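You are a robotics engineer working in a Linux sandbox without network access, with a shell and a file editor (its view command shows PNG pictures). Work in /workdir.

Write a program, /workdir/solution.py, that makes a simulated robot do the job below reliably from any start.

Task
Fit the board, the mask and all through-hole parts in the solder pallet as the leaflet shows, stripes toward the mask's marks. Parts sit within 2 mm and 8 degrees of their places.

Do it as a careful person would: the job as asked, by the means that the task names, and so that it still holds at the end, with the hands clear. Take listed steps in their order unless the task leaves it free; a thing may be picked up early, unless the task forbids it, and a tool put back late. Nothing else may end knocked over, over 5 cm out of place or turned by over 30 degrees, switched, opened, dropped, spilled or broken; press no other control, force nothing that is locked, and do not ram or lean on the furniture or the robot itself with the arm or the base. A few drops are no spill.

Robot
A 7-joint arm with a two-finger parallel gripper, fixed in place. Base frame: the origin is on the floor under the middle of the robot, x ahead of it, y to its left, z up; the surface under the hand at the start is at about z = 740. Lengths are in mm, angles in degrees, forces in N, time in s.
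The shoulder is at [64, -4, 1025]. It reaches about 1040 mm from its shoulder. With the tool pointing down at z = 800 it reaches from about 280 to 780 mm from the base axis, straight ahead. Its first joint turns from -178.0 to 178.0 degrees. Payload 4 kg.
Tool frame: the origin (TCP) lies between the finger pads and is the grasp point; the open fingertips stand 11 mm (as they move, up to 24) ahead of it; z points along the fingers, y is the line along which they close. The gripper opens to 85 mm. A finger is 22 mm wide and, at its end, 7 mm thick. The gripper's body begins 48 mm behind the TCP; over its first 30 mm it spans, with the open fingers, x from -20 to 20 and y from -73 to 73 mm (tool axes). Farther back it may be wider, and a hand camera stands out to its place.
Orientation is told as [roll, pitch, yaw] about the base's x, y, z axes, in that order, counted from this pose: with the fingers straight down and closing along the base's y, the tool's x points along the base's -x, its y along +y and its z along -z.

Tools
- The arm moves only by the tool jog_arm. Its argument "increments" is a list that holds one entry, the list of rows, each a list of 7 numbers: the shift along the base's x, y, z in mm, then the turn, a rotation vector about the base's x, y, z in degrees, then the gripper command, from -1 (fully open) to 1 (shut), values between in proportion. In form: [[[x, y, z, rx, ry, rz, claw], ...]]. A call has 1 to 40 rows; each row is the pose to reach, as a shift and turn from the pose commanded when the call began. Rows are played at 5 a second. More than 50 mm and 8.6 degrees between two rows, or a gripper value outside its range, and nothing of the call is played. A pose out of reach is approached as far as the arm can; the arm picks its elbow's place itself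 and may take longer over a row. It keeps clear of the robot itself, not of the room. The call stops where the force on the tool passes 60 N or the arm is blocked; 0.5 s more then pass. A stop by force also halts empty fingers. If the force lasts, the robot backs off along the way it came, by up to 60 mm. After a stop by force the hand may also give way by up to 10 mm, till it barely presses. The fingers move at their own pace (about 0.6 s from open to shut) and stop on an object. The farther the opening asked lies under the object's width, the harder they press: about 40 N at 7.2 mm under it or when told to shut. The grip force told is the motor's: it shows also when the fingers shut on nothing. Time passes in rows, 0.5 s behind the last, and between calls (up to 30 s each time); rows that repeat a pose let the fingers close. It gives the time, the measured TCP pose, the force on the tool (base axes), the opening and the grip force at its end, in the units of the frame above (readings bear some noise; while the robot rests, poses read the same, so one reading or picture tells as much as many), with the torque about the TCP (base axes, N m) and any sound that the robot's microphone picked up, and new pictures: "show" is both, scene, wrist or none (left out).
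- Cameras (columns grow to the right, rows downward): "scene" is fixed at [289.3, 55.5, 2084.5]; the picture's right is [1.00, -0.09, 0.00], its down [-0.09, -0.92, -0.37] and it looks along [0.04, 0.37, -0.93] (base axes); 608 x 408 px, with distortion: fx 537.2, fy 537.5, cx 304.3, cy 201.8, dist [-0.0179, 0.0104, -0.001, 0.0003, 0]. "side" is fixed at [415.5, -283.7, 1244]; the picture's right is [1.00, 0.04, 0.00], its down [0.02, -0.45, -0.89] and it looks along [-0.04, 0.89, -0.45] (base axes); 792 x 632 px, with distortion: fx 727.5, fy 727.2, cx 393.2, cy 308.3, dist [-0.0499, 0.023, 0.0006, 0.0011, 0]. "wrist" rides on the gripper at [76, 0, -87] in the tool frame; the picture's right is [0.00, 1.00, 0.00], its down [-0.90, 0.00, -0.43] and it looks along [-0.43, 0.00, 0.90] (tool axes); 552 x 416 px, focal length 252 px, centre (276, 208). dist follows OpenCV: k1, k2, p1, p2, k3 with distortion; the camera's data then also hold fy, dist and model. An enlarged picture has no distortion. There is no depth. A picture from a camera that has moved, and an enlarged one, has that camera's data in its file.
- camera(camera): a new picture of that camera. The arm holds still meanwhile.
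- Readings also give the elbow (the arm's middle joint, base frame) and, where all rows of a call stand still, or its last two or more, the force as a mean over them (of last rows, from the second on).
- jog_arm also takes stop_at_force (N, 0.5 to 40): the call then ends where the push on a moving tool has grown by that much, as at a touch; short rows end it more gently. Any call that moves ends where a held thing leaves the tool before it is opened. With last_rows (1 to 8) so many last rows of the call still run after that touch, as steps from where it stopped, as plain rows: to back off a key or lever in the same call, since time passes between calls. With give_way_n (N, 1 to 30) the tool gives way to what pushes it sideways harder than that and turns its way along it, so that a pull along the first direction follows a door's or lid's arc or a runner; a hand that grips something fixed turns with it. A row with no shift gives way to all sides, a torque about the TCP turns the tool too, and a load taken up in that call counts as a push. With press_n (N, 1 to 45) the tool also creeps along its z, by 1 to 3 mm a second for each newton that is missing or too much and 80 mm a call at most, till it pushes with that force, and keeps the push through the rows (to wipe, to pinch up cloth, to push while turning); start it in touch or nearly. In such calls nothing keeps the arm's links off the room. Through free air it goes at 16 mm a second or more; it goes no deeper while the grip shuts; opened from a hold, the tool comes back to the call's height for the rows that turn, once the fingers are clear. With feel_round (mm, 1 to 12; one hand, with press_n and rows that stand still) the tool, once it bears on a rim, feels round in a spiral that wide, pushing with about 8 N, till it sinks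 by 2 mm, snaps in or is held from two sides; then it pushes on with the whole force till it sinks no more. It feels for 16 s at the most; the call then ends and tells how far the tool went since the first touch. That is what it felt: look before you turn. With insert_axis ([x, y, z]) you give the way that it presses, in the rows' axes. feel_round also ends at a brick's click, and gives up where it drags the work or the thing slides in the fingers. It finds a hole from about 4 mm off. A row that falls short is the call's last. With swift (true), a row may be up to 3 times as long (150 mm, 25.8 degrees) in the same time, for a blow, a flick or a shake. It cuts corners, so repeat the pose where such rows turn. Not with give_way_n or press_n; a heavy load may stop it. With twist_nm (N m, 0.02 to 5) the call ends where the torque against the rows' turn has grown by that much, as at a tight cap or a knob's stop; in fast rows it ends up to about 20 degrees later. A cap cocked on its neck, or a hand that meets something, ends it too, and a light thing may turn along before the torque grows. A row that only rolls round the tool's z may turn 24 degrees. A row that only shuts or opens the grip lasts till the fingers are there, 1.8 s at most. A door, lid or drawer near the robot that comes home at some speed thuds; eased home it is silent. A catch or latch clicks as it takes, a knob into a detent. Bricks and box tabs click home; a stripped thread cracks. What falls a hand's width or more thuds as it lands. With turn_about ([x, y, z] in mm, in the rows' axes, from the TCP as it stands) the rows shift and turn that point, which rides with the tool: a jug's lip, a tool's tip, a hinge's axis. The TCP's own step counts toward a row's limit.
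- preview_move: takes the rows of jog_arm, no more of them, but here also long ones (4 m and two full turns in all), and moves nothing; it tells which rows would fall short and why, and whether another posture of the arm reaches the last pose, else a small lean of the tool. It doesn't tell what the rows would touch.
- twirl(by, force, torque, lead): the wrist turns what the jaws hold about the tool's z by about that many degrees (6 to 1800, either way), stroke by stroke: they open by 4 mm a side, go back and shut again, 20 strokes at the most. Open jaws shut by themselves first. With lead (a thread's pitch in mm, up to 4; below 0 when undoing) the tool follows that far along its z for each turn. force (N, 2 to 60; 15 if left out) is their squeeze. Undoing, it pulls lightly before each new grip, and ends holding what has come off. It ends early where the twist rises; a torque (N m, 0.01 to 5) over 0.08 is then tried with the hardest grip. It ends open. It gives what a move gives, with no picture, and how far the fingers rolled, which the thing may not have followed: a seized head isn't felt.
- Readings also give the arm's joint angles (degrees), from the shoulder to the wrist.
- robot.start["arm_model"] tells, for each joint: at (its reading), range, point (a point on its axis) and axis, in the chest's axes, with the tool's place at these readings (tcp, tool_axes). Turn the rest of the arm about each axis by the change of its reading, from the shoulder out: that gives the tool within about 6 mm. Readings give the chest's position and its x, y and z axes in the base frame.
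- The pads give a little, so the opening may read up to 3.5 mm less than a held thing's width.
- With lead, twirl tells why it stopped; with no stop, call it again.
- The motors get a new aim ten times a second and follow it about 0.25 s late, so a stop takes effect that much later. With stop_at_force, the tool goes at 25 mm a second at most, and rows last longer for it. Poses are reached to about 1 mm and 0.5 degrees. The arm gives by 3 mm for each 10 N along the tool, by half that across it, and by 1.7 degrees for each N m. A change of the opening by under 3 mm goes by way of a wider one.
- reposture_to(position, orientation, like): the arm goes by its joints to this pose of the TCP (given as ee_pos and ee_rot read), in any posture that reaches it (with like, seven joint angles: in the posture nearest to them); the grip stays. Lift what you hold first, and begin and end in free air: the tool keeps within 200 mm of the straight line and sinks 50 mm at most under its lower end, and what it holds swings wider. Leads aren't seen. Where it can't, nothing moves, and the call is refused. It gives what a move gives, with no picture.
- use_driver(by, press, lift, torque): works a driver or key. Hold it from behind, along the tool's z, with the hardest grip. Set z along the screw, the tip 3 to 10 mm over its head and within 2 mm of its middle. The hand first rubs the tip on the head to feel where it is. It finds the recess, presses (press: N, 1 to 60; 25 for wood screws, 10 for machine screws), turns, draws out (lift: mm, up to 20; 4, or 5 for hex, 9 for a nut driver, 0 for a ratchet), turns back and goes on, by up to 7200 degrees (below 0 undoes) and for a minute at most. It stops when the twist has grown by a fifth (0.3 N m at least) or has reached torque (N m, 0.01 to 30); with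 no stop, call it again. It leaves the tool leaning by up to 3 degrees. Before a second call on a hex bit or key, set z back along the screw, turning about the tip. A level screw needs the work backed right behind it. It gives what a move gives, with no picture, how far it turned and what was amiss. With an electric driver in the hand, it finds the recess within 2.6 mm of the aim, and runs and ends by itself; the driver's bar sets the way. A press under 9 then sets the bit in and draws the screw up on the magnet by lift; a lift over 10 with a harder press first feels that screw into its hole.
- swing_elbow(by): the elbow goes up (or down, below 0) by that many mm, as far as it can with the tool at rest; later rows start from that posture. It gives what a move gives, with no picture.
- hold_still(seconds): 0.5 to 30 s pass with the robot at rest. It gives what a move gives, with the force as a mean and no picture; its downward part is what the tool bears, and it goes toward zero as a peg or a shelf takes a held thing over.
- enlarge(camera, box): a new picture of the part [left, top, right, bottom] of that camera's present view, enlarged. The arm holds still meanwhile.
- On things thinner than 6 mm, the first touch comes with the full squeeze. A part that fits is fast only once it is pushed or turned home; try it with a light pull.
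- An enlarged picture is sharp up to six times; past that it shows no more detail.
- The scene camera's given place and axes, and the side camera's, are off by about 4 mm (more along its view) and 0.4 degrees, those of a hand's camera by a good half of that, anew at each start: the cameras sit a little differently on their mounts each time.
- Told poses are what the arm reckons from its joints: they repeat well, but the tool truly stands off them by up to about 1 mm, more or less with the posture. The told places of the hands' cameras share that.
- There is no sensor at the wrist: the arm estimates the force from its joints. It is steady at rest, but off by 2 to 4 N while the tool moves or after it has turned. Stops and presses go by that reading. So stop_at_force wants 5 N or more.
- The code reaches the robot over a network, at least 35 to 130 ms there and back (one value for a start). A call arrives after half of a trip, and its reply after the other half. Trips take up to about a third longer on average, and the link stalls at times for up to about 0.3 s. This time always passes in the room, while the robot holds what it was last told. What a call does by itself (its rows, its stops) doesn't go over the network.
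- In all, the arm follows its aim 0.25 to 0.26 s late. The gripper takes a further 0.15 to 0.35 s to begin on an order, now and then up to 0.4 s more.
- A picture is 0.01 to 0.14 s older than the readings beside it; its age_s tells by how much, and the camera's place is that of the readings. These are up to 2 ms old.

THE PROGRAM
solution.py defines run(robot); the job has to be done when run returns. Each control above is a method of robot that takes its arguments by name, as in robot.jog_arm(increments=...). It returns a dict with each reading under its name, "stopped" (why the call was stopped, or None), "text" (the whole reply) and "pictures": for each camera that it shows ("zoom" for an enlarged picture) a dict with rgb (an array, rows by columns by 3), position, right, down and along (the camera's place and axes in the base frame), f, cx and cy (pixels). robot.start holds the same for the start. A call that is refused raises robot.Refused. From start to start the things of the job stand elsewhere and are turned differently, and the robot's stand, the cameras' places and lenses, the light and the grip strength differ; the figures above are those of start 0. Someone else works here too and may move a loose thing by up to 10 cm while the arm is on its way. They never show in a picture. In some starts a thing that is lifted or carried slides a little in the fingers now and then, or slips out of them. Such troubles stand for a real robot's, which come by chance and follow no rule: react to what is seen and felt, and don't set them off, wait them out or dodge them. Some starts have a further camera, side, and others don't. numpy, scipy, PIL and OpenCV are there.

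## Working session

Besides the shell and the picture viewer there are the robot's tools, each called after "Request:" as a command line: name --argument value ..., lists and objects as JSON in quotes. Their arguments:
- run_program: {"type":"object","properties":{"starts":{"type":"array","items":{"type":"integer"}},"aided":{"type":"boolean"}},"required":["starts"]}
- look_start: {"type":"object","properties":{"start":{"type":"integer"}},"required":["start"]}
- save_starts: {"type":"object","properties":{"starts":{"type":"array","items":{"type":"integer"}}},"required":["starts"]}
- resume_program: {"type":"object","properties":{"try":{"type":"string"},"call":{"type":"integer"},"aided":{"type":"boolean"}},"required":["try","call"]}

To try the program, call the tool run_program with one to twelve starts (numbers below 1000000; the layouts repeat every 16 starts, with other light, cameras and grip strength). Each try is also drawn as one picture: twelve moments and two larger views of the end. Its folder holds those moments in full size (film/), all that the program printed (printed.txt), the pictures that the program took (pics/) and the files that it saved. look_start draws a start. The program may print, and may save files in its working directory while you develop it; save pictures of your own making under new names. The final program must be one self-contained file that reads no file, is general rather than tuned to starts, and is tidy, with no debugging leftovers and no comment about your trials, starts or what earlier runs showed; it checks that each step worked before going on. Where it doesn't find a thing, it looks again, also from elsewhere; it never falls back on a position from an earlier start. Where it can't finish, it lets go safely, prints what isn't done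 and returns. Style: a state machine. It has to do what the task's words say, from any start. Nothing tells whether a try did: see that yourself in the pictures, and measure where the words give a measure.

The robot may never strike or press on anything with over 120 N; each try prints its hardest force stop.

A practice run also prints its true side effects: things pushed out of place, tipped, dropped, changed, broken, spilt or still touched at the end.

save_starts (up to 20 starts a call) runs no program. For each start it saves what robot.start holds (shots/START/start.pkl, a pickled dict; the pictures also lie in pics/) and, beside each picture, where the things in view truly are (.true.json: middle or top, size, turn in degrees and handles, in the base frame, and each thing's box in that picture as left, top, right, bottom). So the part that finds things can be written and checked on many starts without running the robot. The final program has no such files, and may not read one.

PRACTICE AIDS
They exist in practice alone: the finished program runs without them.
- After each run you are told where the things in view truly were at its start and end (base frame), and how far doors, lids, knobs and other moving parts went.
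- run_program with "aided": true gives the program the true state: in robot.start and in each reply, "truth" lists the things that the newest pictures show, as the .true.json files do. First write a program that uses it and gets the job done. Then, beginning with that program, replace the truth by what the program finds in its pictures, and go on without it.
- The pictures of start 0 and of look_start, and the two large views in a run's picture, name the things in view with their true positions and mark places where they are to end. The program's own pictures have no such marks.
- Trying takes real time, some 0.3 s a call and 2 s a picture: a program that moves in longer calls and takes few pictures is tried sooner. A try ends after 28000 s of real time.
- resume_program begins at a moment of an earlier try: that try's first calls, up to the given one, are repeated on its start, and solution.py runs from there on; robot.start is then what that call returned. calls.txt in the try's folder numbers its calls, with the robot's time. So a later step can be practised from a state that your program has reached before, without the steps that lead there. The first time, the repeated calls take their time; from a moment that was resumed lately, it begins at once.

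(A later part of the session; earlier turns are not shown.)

Request:
run_program --starts '[0]' --aided true

```text
start 0: the program ran to its end; ended at 20 s after 27 calls; force stops 0; side effects: none; picture: runs/002_start0/film.png
truly, at the start (base frame, mm): black solder pallet middle [341.0, 608.0, 751.0], turned -47.0 degrees; green power board middle [36.0, 730.0, 754.0], turned -49.0 degrees; beige placing mask middle [178.0, 859.0, 754.0], turned -47.0 degrees; blue transformer middle [533.0, 482.0, 762.0], turned -35.0 degrees; large black capacitor middle [502.0, 438.0, 765.0], turned -35.0 degrees; large black capacitor middle [546.0, 407.0, 765.0], turned -35.0 degrees; large black capacitor middle [590.0, 376.0, 765.0], turned -35.0 degrees; purple capacitor middle [631.0, 414.0, 761.0], turned -35.0 degrees; purple capacitor middle [666.0, 390.0, 761.0], turned -35.0 degrees; upright ring choke middle [588.0, 443.0, 764.0], turned -35.0 degrees; yellow film capacitor middle [633.0, 347.0, 758.0], turned -35.0 degrees; yellow film capacitor middle [609.0, 312.0, 758.0], turned -35.0 degrees; black power relay middle [478.0, 404.0, 758.0], turned -35.0 degrees; black power relay middle [522.0, 373.0, 758.0], turned -35.0 degrees; black power relay middle [566.0, 342.0, 758.0], turned -35.0 degrees; grey screw terminal middle [455.0, 371.0, 757.0], turned -35.0 degrees
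truly, at the end (base frame, mm): black solder pallet middle [341.0, 608.0, 751.0], turned -47.0 degrees; green power board middle [36.0, 730.0, 754.0], turned -49.0 degrees; beige placing mask middle [178.0, 859.0, 754.0], turned -47.0 degrees; blue transformer middle [533.0, 482.0, 762.0], turned -35.0 degrees; large black capacitor middle [502.0, 438.0, 765.0], turned -35.0 degrees; large black capacitor middle [546.0, 407.0, 765.0], turned -35.0 degrees; large black capacitor middle [590.0, 376.0, 765.0], turned -35.0 degrees; purple capacitor middle [631.0, 414.0, 761.0], turned -35.0 degrees; purple capacitor middle [666.0, 390.0, 761.0], turned -35.0 degrees; upright ring choke middle [588.0, 443.0, 764.0], turned -35.0 degrees; yellow film capacitor middle [633.0, 347.0, 758.0], turned -35.0 degrees; yellow film capacitor middle [609.0, 312.0, 758.0], turned -35.0 degrees; black power relay middle [478.0, 404.0, 758.0], turned -35.0 degrees; black power relay middle [522.0, 373.0, 758.0], turned -35.0 degrees; black power relay middle [566.0, 342.0, 758.0], turned -35.0 degrees; grey screw terminal middle [455.0, 371.0, 757.0], turned -35.0 degrees
92, 3) 1685.8 87.3 523.4 None
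pic leaf1 (632, 792, 3) 3578.3 -33.2 1012.3 None
pic leaf2 (632, 792, 3) 3246.6 -487.7 803.6 None
pic leaf3 (632, 792, 3) 3591.4 90.0 605.0 None
pic leaf4 (632, 792, 3) 4090.7 -460.4 405.6 None
pic kit (632, 792, 3) 2378.9 -120.5 -60.1 None
go [510.8 412.4 923. ] [  0.   0. -35.] -> [511.6, 412.0, 922.6] [-0.1, 0.1, -35.1] F [-2.6, 0.1, -1.5] w 85.2 0.0 t 2.5 None [44.5, 46.9, 5.2, 57.9, -4.0, 75.4, 105.0]
pic kitw (416, 552, 3) 251.7 276.0 208.0 None
pic kitwz (416, 552, 3) 503.5 276.0 208.0 None
go [577.4 424.2 923. ] [   0.    0. -125.] -> [577.5, 424.0, 922.2] [-0.1, -0.3, -125.0] F [-0.6, -2.7, -2.9] w 85.2 0.0 t 5.8 None [45.3, 58.3, 22.7, 35.8, -19.2, 88.4, 22.7]
pic kitw2 (416, 552, 3) 251.7 276.0 208.0 None
pic kitw2z (416, 552, 3) 503.5 276.0 208.0 None
go [308.4 643.  923. ] [  0.   0. -47.] -> [308.5, 642.9, 922.5] [0.0, 0.1, -46.9] F [-0.8, -3.4, -1.3] w 85.2 0.0 t 8.9 None [70.6, 63.0, 9.9, 23.9, -8.9, 93.3, 66.5]
pic pal (416, 552, 3) 251.7 276.0 208.0 None
pic palz (416, 552, 3) 503.5 276.0 208.0 None
go [  7.1 704.9 895. ] [ 0.  0. 41.] -> [7.0, 704.7, 894.4] [0.0, -0.2, 40.9] F [-0.8, -0.8, -1.1] w 85.2 0.1 t 12.1 None [93.9, 69.1, -3.2, 15.7, 3.1, 95.1, 126.1]
pic board (416, 552, 3) 251.7 276.0 208.0 None
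pic boardz (416, 552, 3) 503.5 276.0 208.0 None
go [150.  832.9 898. ] [ 0.  0. 43.] -> [18.1, 712.7, 894.2] [0.1, -0.3, 41.3] F [-0.6, -0.6, -1.7] w 85.2 0.0 t 13.8 None [93.3, 74.7, -0.4, 2.8, 0.6, 102.3, 127.9]
pic mask (416, 552, 3) 251.7 276.0 208.0 None
pic maskz (416, 552, 3) 503.5 276.0 208.0 None
go [306.  575.4 923. ] [ 0.  0. 43.] -> [174.0, 454.9, 920.1] [0.2, -0.3, 41.2] F [-2.6, 0.0, -1.9] w 85.2 0.1 t 17.1 None [73.8, 28.4, -2.9, 93.4, 1.6, 57.8, 144.0]
pic pal2 (416, 552, 3) 251.7 276.0 208.0 None
pic pal2z (416, 552, 3) 503.5 276.0 208.0 None
go [510.8 357.6 923. ] [ 0.  0. 35.] -> [379.0, 237.0, 919.7] [0.5, -0.1, 33.3] F [-1.9, 0.1, -0.3] w 85.2 0.0 t 19.5 None [33.8, 20.5, -3.0, 106.8, 0.8, 52.6, 176.2]
pic kitw3 (416, 552, 3) 251.7 276.0 208.0 None
pic kitw3z (416, 552, 3) 503.5 276.0 208.0 None
t: 19.5
ee_pos: [379.0, 237.0, 919.7]
ee_rot: [0.5, -0.1, 33.3]
force: [-1.9, 0.1, -0.3]
torque: [0.05, -0.33, -0.09]
width: 85.2
grip_force: 0.0
joint angles: [33.8, 20.5, -3.0, 106.8, 0.8, 52.6, 176.2]
elbow: [185.2, 77.0, 1419.0]
joints allow a turn about the tool's z of: [360.0, -70.0]
chest position: [0.1, 0.0, 1024.8]
chest axes: [[1.0, -0.0001, 0.0], [0.0001, 1.0, 0.0], [0.0, 0.0, 1.0]]
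```

```bash
cd /workdir; ls runs/002_start0 runs/002_start0/pics; cat runs/002_start0/calls.txt | head -40
```

```text
runs/002_start0:
board.pkl
boardz.pkl
calls.txt
film
film.png
kit.pkl
kitw.pkl
kitw2.pkl
kitw2z.pkl
kitw3.pkl
kitw3z.pkl
kitwz.pkl
leaf.pkl
leaf1.pkl
leaf2.pkl
leaf3.pkl
leaf4.pkl
mask.pkl
maskz.pkl
pal.pkl
pal2.pkl
pal2z.pkl
palz.pkl
pics
printed.txt
solution.py

runs/002_start0/pics:
000_scene.json
000_scene.png
000_side.json
000_side.png
000_wrist.json
000_wrist.png
001_zoom.json
001_zoom.png
002_zoom.json
002_zoom.png
003_zoom.json
003_zoom.png
004_zoom.json
004_zoom.png
005_zoom.json
005_zoom.png
006_zoom.json
006_zoom.png
008_wrist.json
008_wrist.png
009_zoom.json
009_zoom.png
012_wrist.json
012_wrist.png
013_zoom.json
013_zoom.png
015_wrist.json
015_wrist.png
016_zoom.json
016_zoom.png
019_wrist.json
019_wrist.png
020_zoom.json
020_zoom.png
022_wrist.json
022_wrist.png
023_zoom.json
023_zoom.png
025_wrist.json
025_wrist.png
026_zoom.json
026_zoom.png
029_wrist.json
029_wrist.png
030_zoom.json
030_zoom.png
1 0.1 s enlarge
2 0.1 s enlarge
3 0.2 s enlarge
4 0.3 s enlarge
5 0.3 s enlarge
6 0.4 s enlarge
7 2.5 s jog_arm
8 2.6 s camera
9 2.7 s enlarge
10 5.8 s jog_arm
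11 5.9 s camera
12 5.9 s enlarge
13 8.9 s jog_arm
14 8.9 s camera
15 9.0 s enlarge
16 12.1 s jog_arm
17 12.2 s camera
18 12.2 s enlarge
19 13.8 s jog_arm
20 13.8 s camera
21 13.9 s enlarge
22 17.1 s jog_arm
23 17.1 s camera
24 17.2 s enlarge
25 19.5 s jog_arm
26 19.6 s camera
27 19.6 s enlarge
```

```bash
cd /workdir; cat > mont.py <<'E'
import sys,cv2,numpy as np
out=sys.argv[1]; nc=int(sys.argv[2]); sc=float(sys.argv[3])
ims=[cv2.imread(f) for f in sys.argv[4:]]
h,w=ims[0].shape[:2]; h=int(h*sc); w=int(w*sc)
ims=[cv2.resize(i,(w,h),interpolation=cv2.INTER_CUBIC if sc>1 else cv2.INTER_AREA) for i in ims]
for i,f in zip(ims,sys.argv[4:]): cv2.putText(i,f.split('/')[-1][:-4],(3,12),0,0.4,(0,0,255),1)
while len(ims)%nc: ims.append(ims[0]*0)
cv2.imwrite(out,np.vstack([np.hstack(ims[i:i+nc]) for i in range(0,len(ims),nc)]))
E
P=runs/002_start0/pics; python3 mont.py v/a.png 2 1 $P/00[2-5]_zoom.png; python3 mont.py v/b.png 2 1.5 $P/{006,009,013,016,020}_zoom.png $P/022_wrist.png
```

```text
(no output)
```

View /workdir/v/a.png

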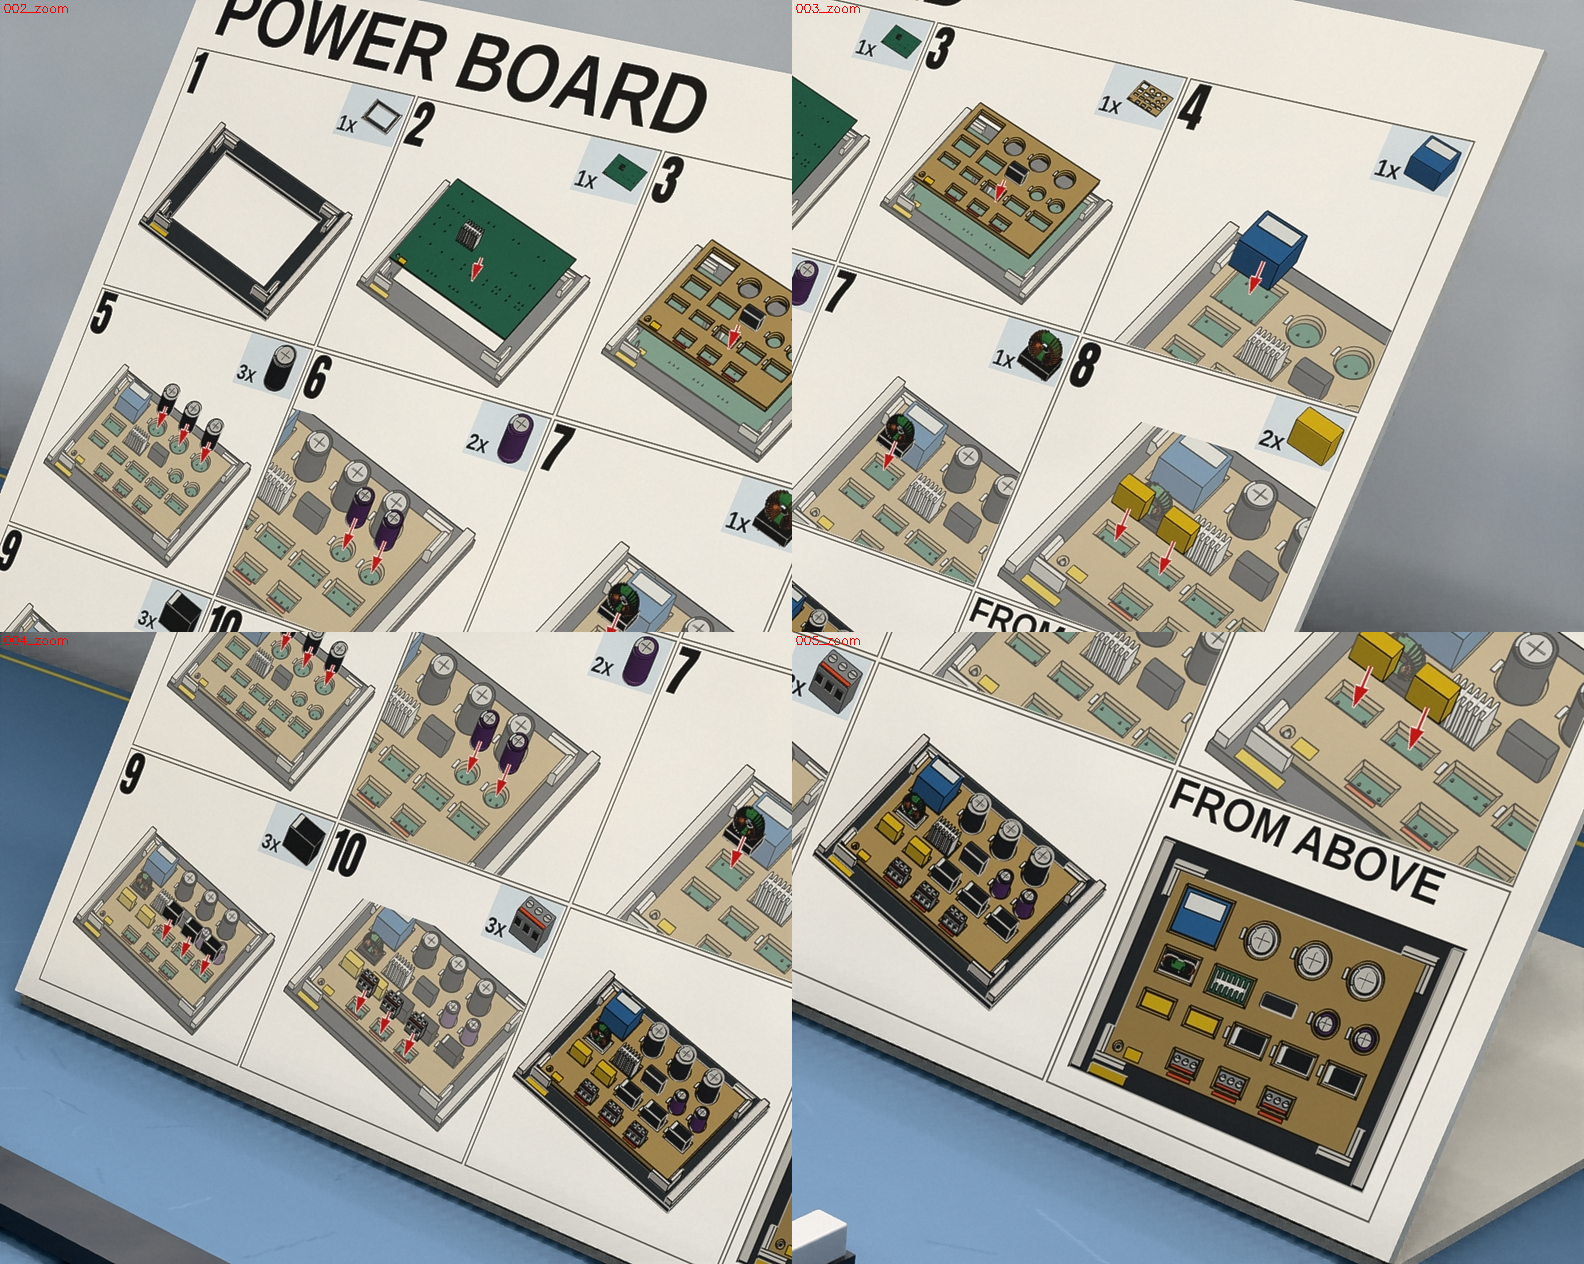

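View /workdir/v/b.png

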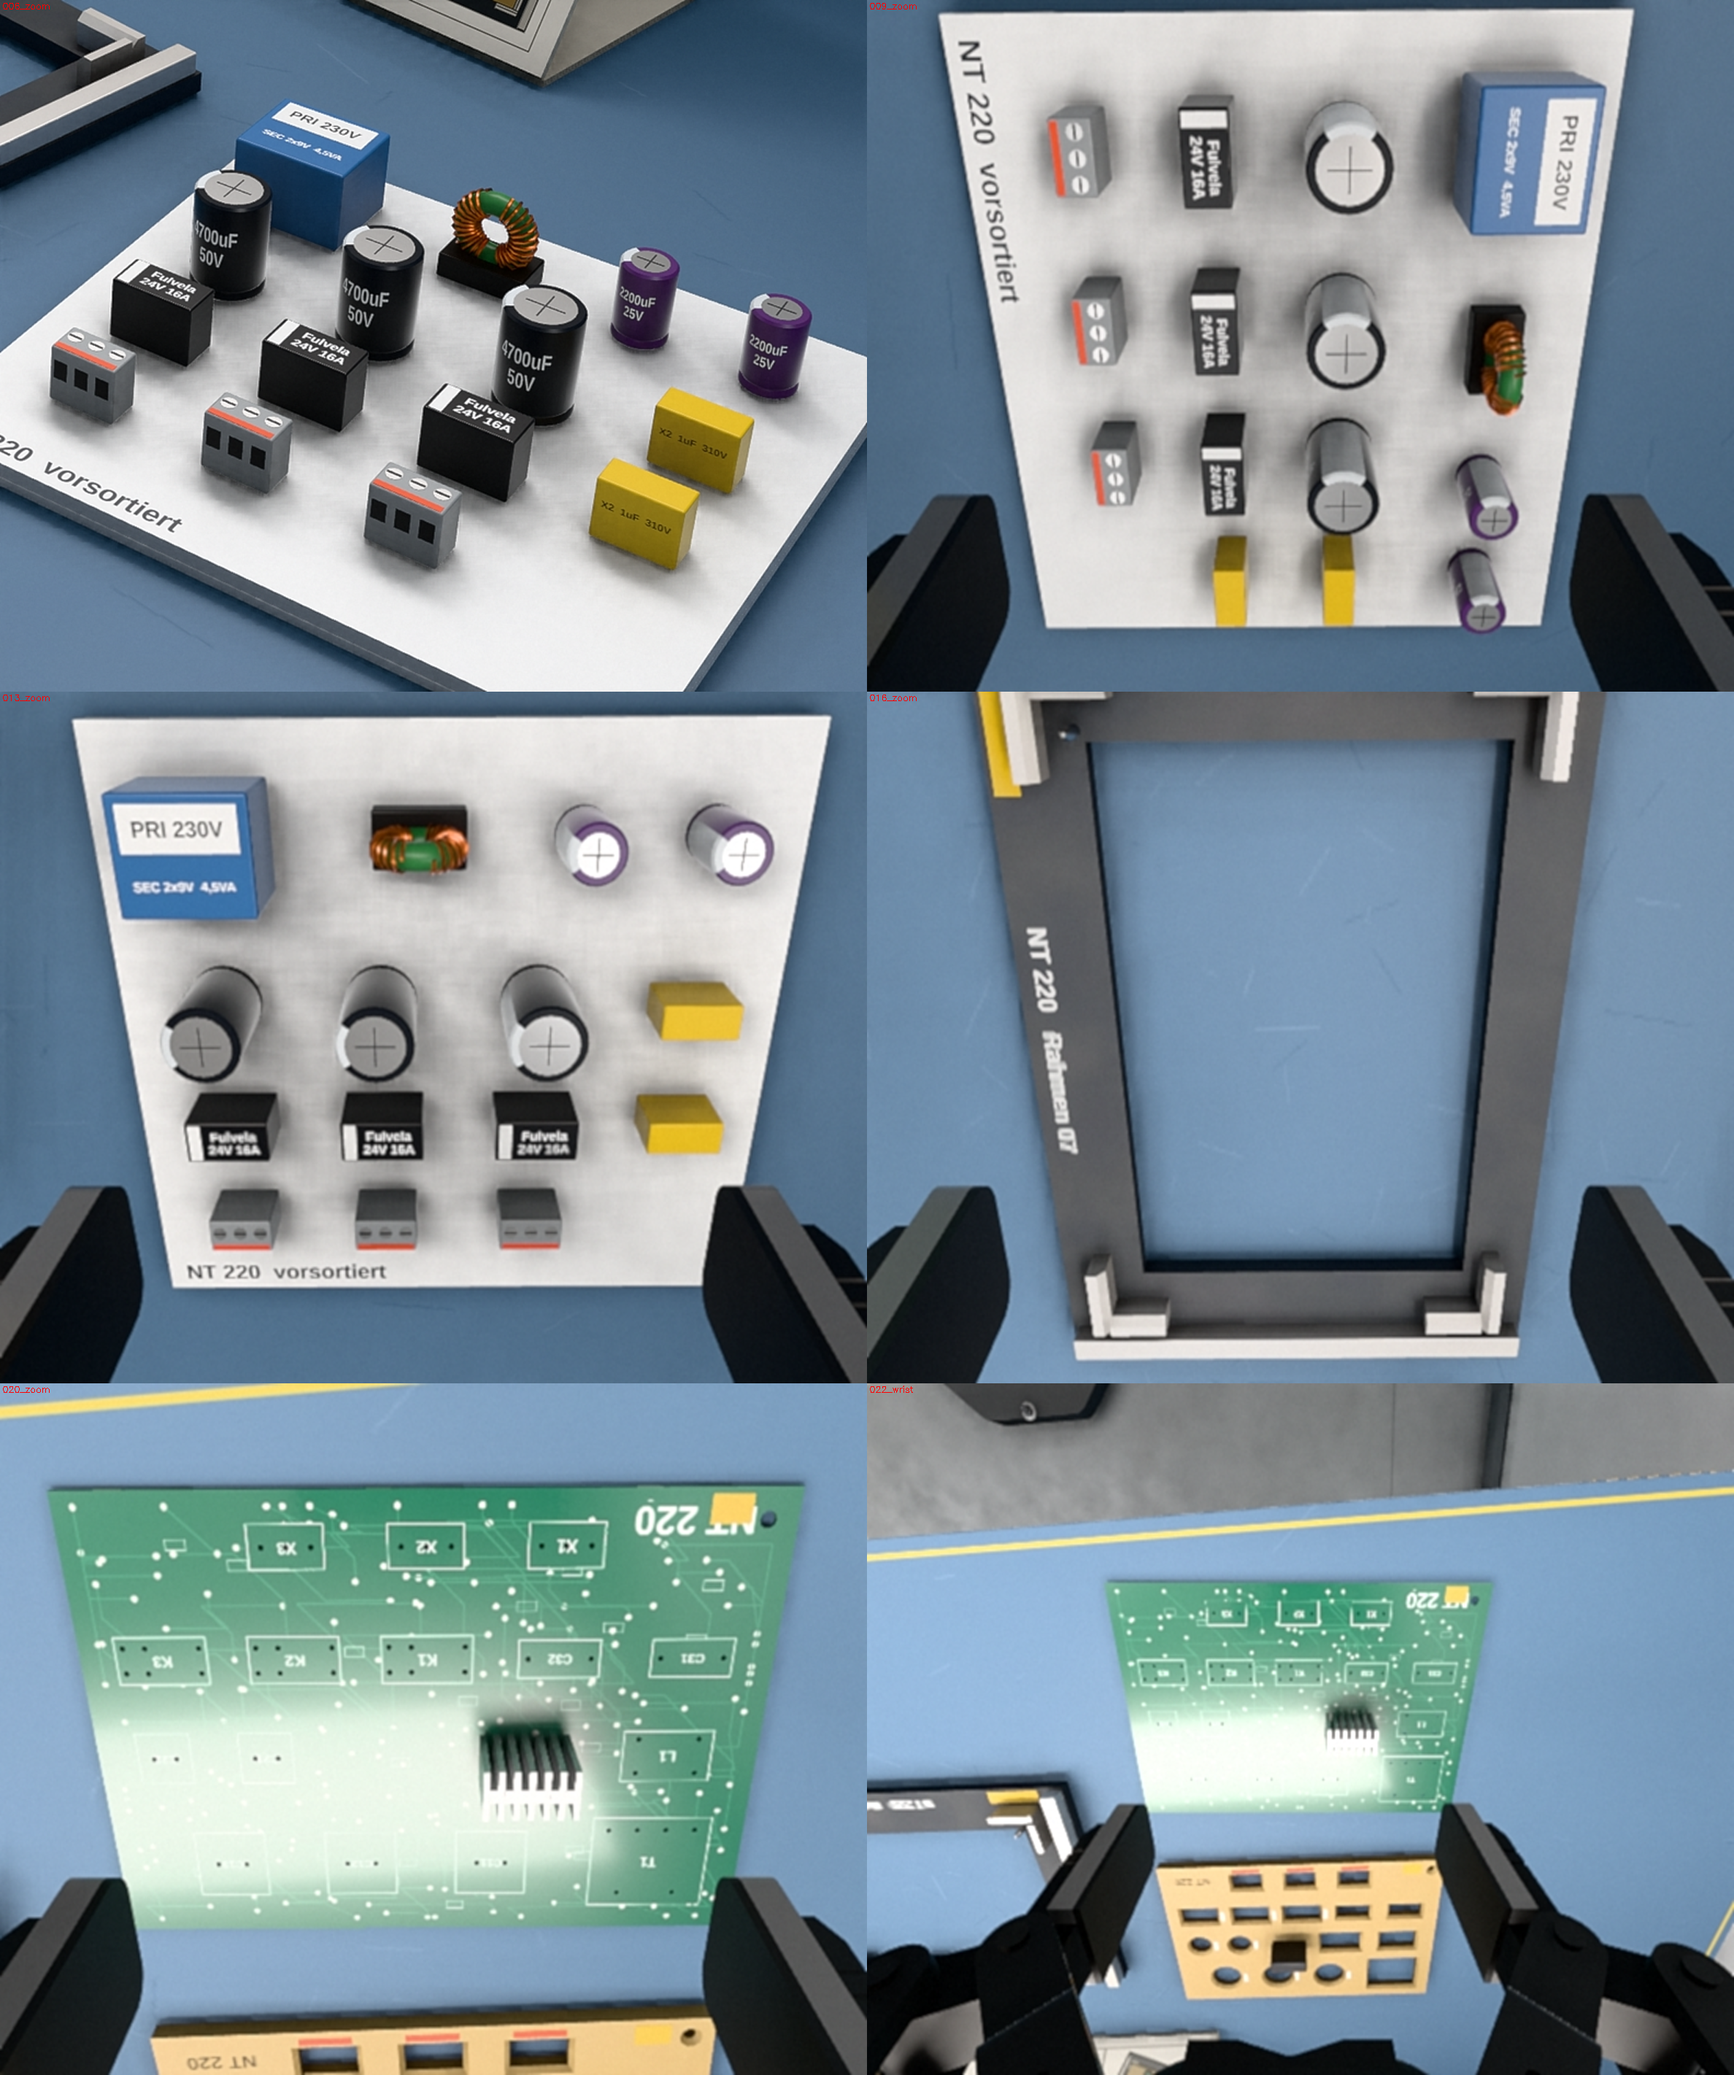

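```bash
cd /workdir; cat > base.py <<'E'
import numpy as np, cv2, pickle
from scipy.spatial.transform import Rotation as Rot
R0=np.diag([-1.,1,-1])
def rot(rpy): return Rot.from_euler('xyz',rpy,degrees=True)
def ori(yaw,lean=0,spin=0):
    # lean>0: camera on the upper side
    return Rot.from_euler('z',yaw,degrees=True)*Rot.from_euler('y',lean,degrees=True)*Rot.from_euler('z',spin,degrees=True)
SH=np.array([60,0,1025.])
def reach(p,R): return np.linalg.norm(np.array(p)+R.apply([0,0,310.])-SH)
def loc(c,yaw,x,y,z):
    a=np.radians(yaw); return np.array([c[0]+x*np.cos(a)-y*np.sin(a),c[1]+x*np.sin(a)+y*np.cos(a),z])
class A:
    def __init__(s,robot):
        s.r=robot; s.last=robot.start; s.claw=-1; s.f=open('log.txt','w')
    def pr(s,*a): print(*a,file=s.f,flush=True)
    @property
    def p(s): return np.array(s.last['ee_pos'],float)
    @property
    def R(s): return rot(s.last['ee_rot'])
    def go(s,p=None,R=None,w=None,step=40,hold=1,**kw):
        p=s.p if p is None else np.array(p,float); R=s.R if R is None else R
        if w is not None: s.claw=float(np.clip(1-2*w/85,-1,1))
        d=p-s.p; rv=(R*s.R.inv()).as_rotvec(degrees=True)
        n=int(max(1,np.ceil(np.linalg.norm(d)/step),np.ceil(np.linalg.norm(rv)/8)))
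        rows=[[*map(float,d*i/n),*map(float,rv*i/n),float(s.claw)] for i in range(1,n+1)]
        rows+=[rows[-1]]*hold
        l=s.last=s.r.jog_arm(increments=[rows],**kw)
        s.pr('go',np.round(p,1),'reach %.0f'%reach(p,R),'err',np.round(s.p-p,1),np.round((s.R*R.inv()).as_rotvec(degrees=True),2),'F',l['force'],'w',l['width'],l['grip_force'],'t',l['t'],l['stopped'],np.round(l['joint angles']).astype(int))
        return l
    def pic(s,name,cam='wrist',box=None):
        r=s.r.camera(camera=cam) if box is None else s.r.enlarge(camera=cam,box=[int(b) for b in box])
        p=r['pictures'][cam if box is None else 'zoom']
        p=dict(p); p['ee_pos']=s.last['ee_pos']; p['ee_rot']=s.last['ee_rot']; p['truth']=r.get('truth'); p['width']=s.last['width']; p['q']=s.last['joint angles']
        pickle.dump(p,open(name+'.pkl','wb'))
        return p
    def zoom(s,name,cam,P,k=6):
        c=s.r.start['pictures'][cam]; H,W=c['rgb'].shape[:2]
        if cam=='wrist':
            M=s.R.as_matrix()@R0; d=M.T@(np.array(P)-s.p)-[76,0,-87]
            x,y,z=d[1],d@[-.903,0,-.43],d@[-.43,0,.903]
        else:
            d=np.array(P)-c['position']; x,y,z=d@c['right'],d@c['down'],d@c['along']
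        w,h=W/k/2,H/k/2
        u=np.clip(c['cx']+c['f']*x/z,w,W-w); v=np.clip(c['cy']+c['f']*y/z,h,H-h)
        return s.pic(name,cam,[u-w,v-h,u+w,v+h])
    def look(s,c,R,dist):
        M=R.as_matrix()@R0
        pos=np.array(c)-M@np.array([-0.43,0,0.903])*dist-M@np.array([76,0,-87.])
        s.go(pos,R)
E
cat base.py > solution.py; cat >> solution.py <<'E'
def run(robot):
    a=A(robot)
    a.zoom('hand','side',a.p+[0,0,70],2.2)
    PAL=([341,608],-47); BO=([36,730],-49); MA=([178,859],-47); KIT=([550,385],-35)
    a.zoom('s_pal0','side',loc(*PAL,-105,-70,755)); a.zoom('s_pal1','side',loc(*PAL,105,-70,755)); a.zoom('s_pal2','side',loc(*PAL,-105,70,755))
    a.zoom('s_mask','side',loc(*MA,0,0,750),5); a.zoom('s_board','side',loc(*BO,0,0,750),5)
    # kit: spin about the tool's axis
    for i,yaw in enumerate([-35,-125,-215,-290]):
        a.go([550,385,900],ori(yaw)); a.pic(f'kit{i}',box=[92,50,460,328])
    a.go(None,ori(-200)); 
    for i,(x,y) in enumerate([(-55,45),(55,45),(55,-40),(-55,-40)]):
        a.look(loc(*KIT,x,y,760),ori(-125,25.4),190); a.zoom(f'kitq{i}','wrist',loc(*KIT,x,y,765),2.6)
    a.go([450,480,900],ori(-137,0))
    for i,yaw in enumerate([-47,-137,-227,-300]):
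        a.go([335,595,890],ori(yaw)); a.pic(f'pal{i}',box=[69,20,483,332])
    a.go(None,ori(-200)); 
    for i,(x,y) in enumerate([(105,-70),(105,70),(-105,70),(-105,-70)]):
        a.look(loc(*PAL,x,y,755),ori(-137,25.4),165); a.zoom(f'palq{i}','wrist',loc(*PAL,x,y,755),3.5)
    a.look(loc(*PAL,-105,-70,755),ori(-137,-10),170); a.zoom(f'palo0','wrist',loc(*PAL,-105,-70,755),4)
    a.look(loc(*PAL,-105,-70,755),ori(-227,-10),170); a.zoom(f'palo1','wrist',loc(*PAL,-105,-70,755),4)
    a.go(a.p+[0,0,60],ori(-139,25))
    a.look(loc(*BO,0,-20,742),ori(-139,25.4),230); a.pic('board0',box=[92,40,460,318])
    a.look(loc(*BO,-39,14,742),ori(-139,25.4),190); a.zoom('board1','wrist',loc(*BO,-39,14,750),4)
    a.look(loc(*BO,-39,-100,742),ori(-139,25.4),190); a.zoom('board2','wrist',loc(*BO,-39,14,750),4)
    a.look(loc(*MA,0,-30,748),ori(-137,33),220); a.pic('mask0',box=[92,40,460,318])
    for i,(x,y) in enumerate([(-55,37),(55,37),(55,-37),(-55,-37)]):
        a.zoom(f'maskq{i}','wrist',loc(*MA,x,y,748),3.6)
    a.look(loc(*MA,60,-130,748),ori(-137,33),190); a.zoom('masko0','wrist',loc(*MA,0,0,748),2)
    a.zoom('masko1','wrist',loc(*MA,0,0,748),5);a.zoom('masko2','wrist',loc(*MA,-80,-50,748),5)
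E
```

```text
(no output)
```

Request:
run_program --starts '[0]' --aided true

```text
start 0: the program ran to its end; ended at 68 s after 62 calls; force stops 0; side effects: none; picture: runs/003_start0/film.png
truly, at the start (base frame, mm): black solder pallet middle [341.0, 608.0, 751.0], turned -47.0 degrees; green power board middle [36.0, 730.0, 754.0], turned -49.0 degrees; beige placing mask middle [178.0, 859.0, 754.0], turned -47.0 degrees; blue transformer middle [533.0, 482.0, 762.0], turned -35.0 degrees; large black capacitor middle [502.0, 438.0, 765.0], turned -35.0 degrees; large black capacitor middle [546.0, 407.0, 765.0], turned -35.0 degrees; large black capacitor middle [590.0, 376.0, 765.0], turned -35.0 degrees; purple capacitor middle [631.0, 414.0, 761.0], turned -35.0 degrees; purple capacitor middle [666.0, 390.0, 761.0], turned -35.0 degrees; upright ring choke middle [588.0, 443.0, 764.0], turned -35.0 degrees; yellow film capacitor middle [633.0, 347.0, 758.0], turned -35.0 degrees; yellow film capacitor middle [609.0, 312.0, 758.0], turned -35.0 degrees; black power relay middle [478.0, 404.0, 758.0], turned -35.0 degrees; black power relay middle [522.0, 373.0, 758.0], turned -35.0 degrees; black power relay middle [566.0, 342.0, 758.0], turned -35.0 degrees; grey screw terminal middle [455.0, 371.0, 757.0], turned -35.0 degrees
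truly, at the end (base frame, mm): black solder pallet middle [341.0, 608.0, 751.0], turned -47.0 degrees; green power board middle [36.0, 730.0, 754.0], turned -49.0 degrees; beige placing mask middle [178.0, 859.0, 754.0], turned -47.0 degrees; blue transformer middle [533.0, 482.0, 762.0], turned -35.0 degrees; large black capacitor middle [502.0, 438.0, 765.0], turned -35.0 degrees; large black capacitor middle [546.0, 407.0, 765.0], turned -35.0 degrees; large black capacitor middle [590.0, 376.0, 765.0], turned -35.0 degrees; purple capacitor middle [631.0, 414.0, 761.0], turned -35.0 degrees; purple capacitor middle [666.0, 390.0, 761.0], turned -35.0 degrees; upright ring choke middle [588.0, 443.0, 764.0], turned -35.0 degrees; yellow film capacitor middle [633.0, 347.0, 758.0], turned -35.0 degrees; yellow film capacitor middle [609.0, 312.0, 758.0], turned -35.0 degrees; black power relay middle [478.0, 404.0, 758.0], turned -35.0 degrees; black power relay middle [522.0, 373.0, 758.0], turned -35.0 degrees; black power relay middle [566.0, 342.0, 758.0], turned -35.0 degrees; grey screw terminal middle [455.0, 371.0, 757.0], turned -35.0 degrees
```

```bash
cd /workdir; cat runs/003_start0/log.txt; cat > mp.py <<'E'
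import sys,cv2,numpy as np,pickle
out=sys.argv[1]; nc=int(sys.argv[2]); w=int(sys.argv[3]); d=sys.argv[4]
ims=[pickle.load(open(f'{d}/{f}.pkl','rb'))['rgb'][:,:,::-1].copy() for f in sys.argv[5:]]
h=int(ims[0].shape[0]*w/ims[0].shape[1])
ims=[cv2.resize(i,(w,h),interpolation=cv2.INTER_CUBIC if w>i.shape[1] else cv2.INTER_AREA) for i in ims]
for i,f in zip(ims,sys.argv[5:]): cv2.putText(i,f,(3,12),0,0.45,(0,0,255),1)
while len(ims)%nc: ims.append(ims[0]*0)
cv2.imwrite(out,np.vstack([np.hstack(ims[i:i+nc]) for i in range(0,len(ims),nc)]))
E
python3 mp.py v/a.png 3 600 runs/003_start0 hand s_pal0 s_pal2 s_mask s_board board2;  python3 mp.py v/b.png 3 552 runs/003_start0 mask0 masko0 masko1 masko2 maskq0 maskq2 palq3 palo0 palo1
```

```text
go [550. 385. 900.] reach 650 err [ 0.  -0.2 -1.2] [-0.2  -0.11 -0.2 ] F [-1.5, -1.0, -1.8] w 85.2 0.0 t 2.6 None [ 40  50   6  57  -4  74 109]
go [550. 385. 900.] reach 650 err [ 0.6 -0.2  1.6] [ 0.02 -0.14  0.1 ] F [0.5, -2.9, -2.6] w 85.2 0.0 t 5.8 None [ 49  51  26  57 -20  76  28]
go [550. 385. 900.] reach 650 err [-1.1 -0.1 -1.1] [ 0.05 -0.28  0.  ] F [0.3, -3.0, -1.2] w 85.2 0.0 t 9.1 None [ 56  54  44  58 -34  79 -54]
go [550. 385. 900.] reach 650 err [ 0.1  0.6 -0.1] [0.13 0.06 0.  ] F [-0.2, -1.5, -2.2] w 85.2 0.1 t 11.9 None [  60   58   58   58  -46   85 -124]
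go [550.1 385.6 899.9] reach 650 err [0.6 0.  1.2] [-0.09  0.03  0.2 ] F [-0.9, -0.4, -2.0] w 85.2 0.0 t 15.3 None [ 54  53  40  57 -32  79 -41]
go [512.9 427.9 838.8] reach 502 err [-0.2 -0.2 -0.5] [-0.08  0.06  0.  ] F [0.0, -1.6, -1.8] w 85.2 0.1 t 18.1 None [ 46  41   9  95 -32  23  42]
go [603.  364.8 838.8] reach 541 err [0.3 0.2 0.1] [-0.11  0.19 -0.06] F [0.0, -1.7, -1.7] w 85.2 0.1 t 19.7 None [ 32  45   5  86 -31  30  51]
go [554.3 295.2 838.8] reach 467 err [-0.5  0.5 -0.1] [ 0.25 -0.17 -0.1 ] F [-0.4, -0.8, -2.1] w 85.2 0.1 t 21.1 None [ 22  38  -3 103 -33  21  61]
go [464.2 358.3 838.8] reach 422 err [ 0.3 -0.4  0.4] [ 0.25 -0.17  0.  ] F [-0.3, -2.9, -3.0] w 85.2 0.0 t 22.7 None [ 36  33  -1 112 -35  12  51]
go [450. 480. 900.] reach 646 err [-0.2 -0.1 -1. ] [-0.2   0.36 -0.  ] F [0.0, -3.4, -1.4] w 85.2 0.1 t 24.9 None [ 58  50  18  58 -15  75   1]
go [335. 595. 890.] reach 678 err [ 0.  -0.2  0.2] [-0.   -0.14  0.3 ] F [-0.9, -2.4, -1.1] w 85.2 0.1 t 28.1 None [64 56 -2 46  2 78 67]
go [335. 595. 890.] reach 678 err [0.  0.3 0.4] [ 0.15  0.14 -0.2 ] F [-0.4, -1.3, -3.7] w 85.2 0.0 t 31.3 None [ 70  56  16  46 -13  79 -16]
go [335. 595. 890.] reach 678 err [-0.1 -0.3 -0.7] [-0.07  0.07  0.1 ] F [1.2, -2.3, -3.3] w 85.2 0.1 t 34.5 None [  76   57   33   47  -27   82 -100]
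go [335. 595. 890.] reach 678 err [-0.1 -0.2  0.5] [-0.14 -0.04  0.  ] F [0.0, -1.8, -1.1] w 85.2 0.0 t 37.3 None [  80   60   46   47  -38   85 -168]
go [334.9 594.8 890.5] reach 678 err [0.  0.  0.3] [-0.32  0.01 -0.  ] F [0.9, -1.9, -1.1] w 85.2 0.0 t 40.8 None [ 75  57  28  46 -23  82 -75]
go [338.6 462.2 808.8] reach 418 err [ 0.5  0.7 -0.4] [0.07 0.06 0.04] F [0.6, -1.9, -3.7] w 85.2 0.1 t 43.3 None [ 74  38  15 113  -4   6 -18]
go [441.  557.7 808.8] reach 550 err [ 0.1 -0.6 -0.3] [-0.    0.13 -0.06] F [-0.5, -3.6, -1.6] w 85.2 0.0 t 45.0 None [ 65  49  11  84  -3  23 -14]
go [297.8 711.3 808.8] reach 640 err [-0.6  0.   0.3] [ 0.07  0.06 -0.06] F [2.1, -2.2, -2.3] w 85.2 0.1 t 47.2 None [ 86  60  20  60  -4  40 -33]
go [195.4 615.8 808.8] reach 530 err [-0.2 -0.4  0.1] [ 0.07  0.06 -0.06] F [-0.1, -1.1, -0.8] w 85.2 0.1 t 48.8 None [100  48  24  90  -2  26 -42]
go [224.6 643.  821. ] reach 717 err [ 0.6  0.2 -0.7] [ 0.06 -0.35  0.23] F [-0.2, -0.9, -1.1] w 85.2 0.0 t 50.9 None [ 75  71   8  26 -12  92 -28]
go [224.1 630.7 821. ] reach 633 err [-0.3  0.5  0.5] [ 0.35  0.06 -0.04] F [0.5, -2.4, -2.2] w 85.2 0.1 t 54.1 None [  80   55   20   63  -29   62 -102]
go [223.8 631.2 881.5] reach 566 err [-0.2 -0.6 -0.1] [-0.   -0.27  0.22] F [1.1, -0.8, -1.3] w 85.2 0.1 t 57.4 None [ 92  43  16  81   8  38 -47]
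go [ -2.6 696.5 860.8] reach 641 err [0.2 0.7 0.3] [-0.27  0.17 -0.04] F [-1.9, -3.0, -2.0] w 85.2 0.0 t 59.5 None [113  56  19  59   8  55 -66]
go [ -2.5 748.2 820.8] reach 685 err [ 0.9 -0.5 -0. ] [ 0.    0.13 -0.16] F [0.2, -2.1, -1.6] w 85.2 0.2 t 60.7 None [109  66  18  44   7  60 -65]
go [-88.5 673.4 820.8] reach 641 err [-0.8  0.2 -0.2] [ 0.14  0.12 -0.01] F [-0.9, -2.7, -1.7] w 85.2 0.1 t 62.1 None [121  59  20  60   8  54 -75]
go [123.  807.7 851.8] reach 701 err [-1.   0.3  0.6] [ 0.2  -0.09 -0.05] F [-0.2, -1.9, -3.1] w 85.2 0.0 t 65.1 None [100  68  19  36  10  56 -57]
go [ 93.7 698.3 822. ] reach 593 err [ 0.9 -0.4 -0.2] [-0.13  0.02 -0.05] F [0.3, 0.0, -1.9] w 85.2 0.1 t 67.6 None [110  55  24  74  14  35 -67]
```

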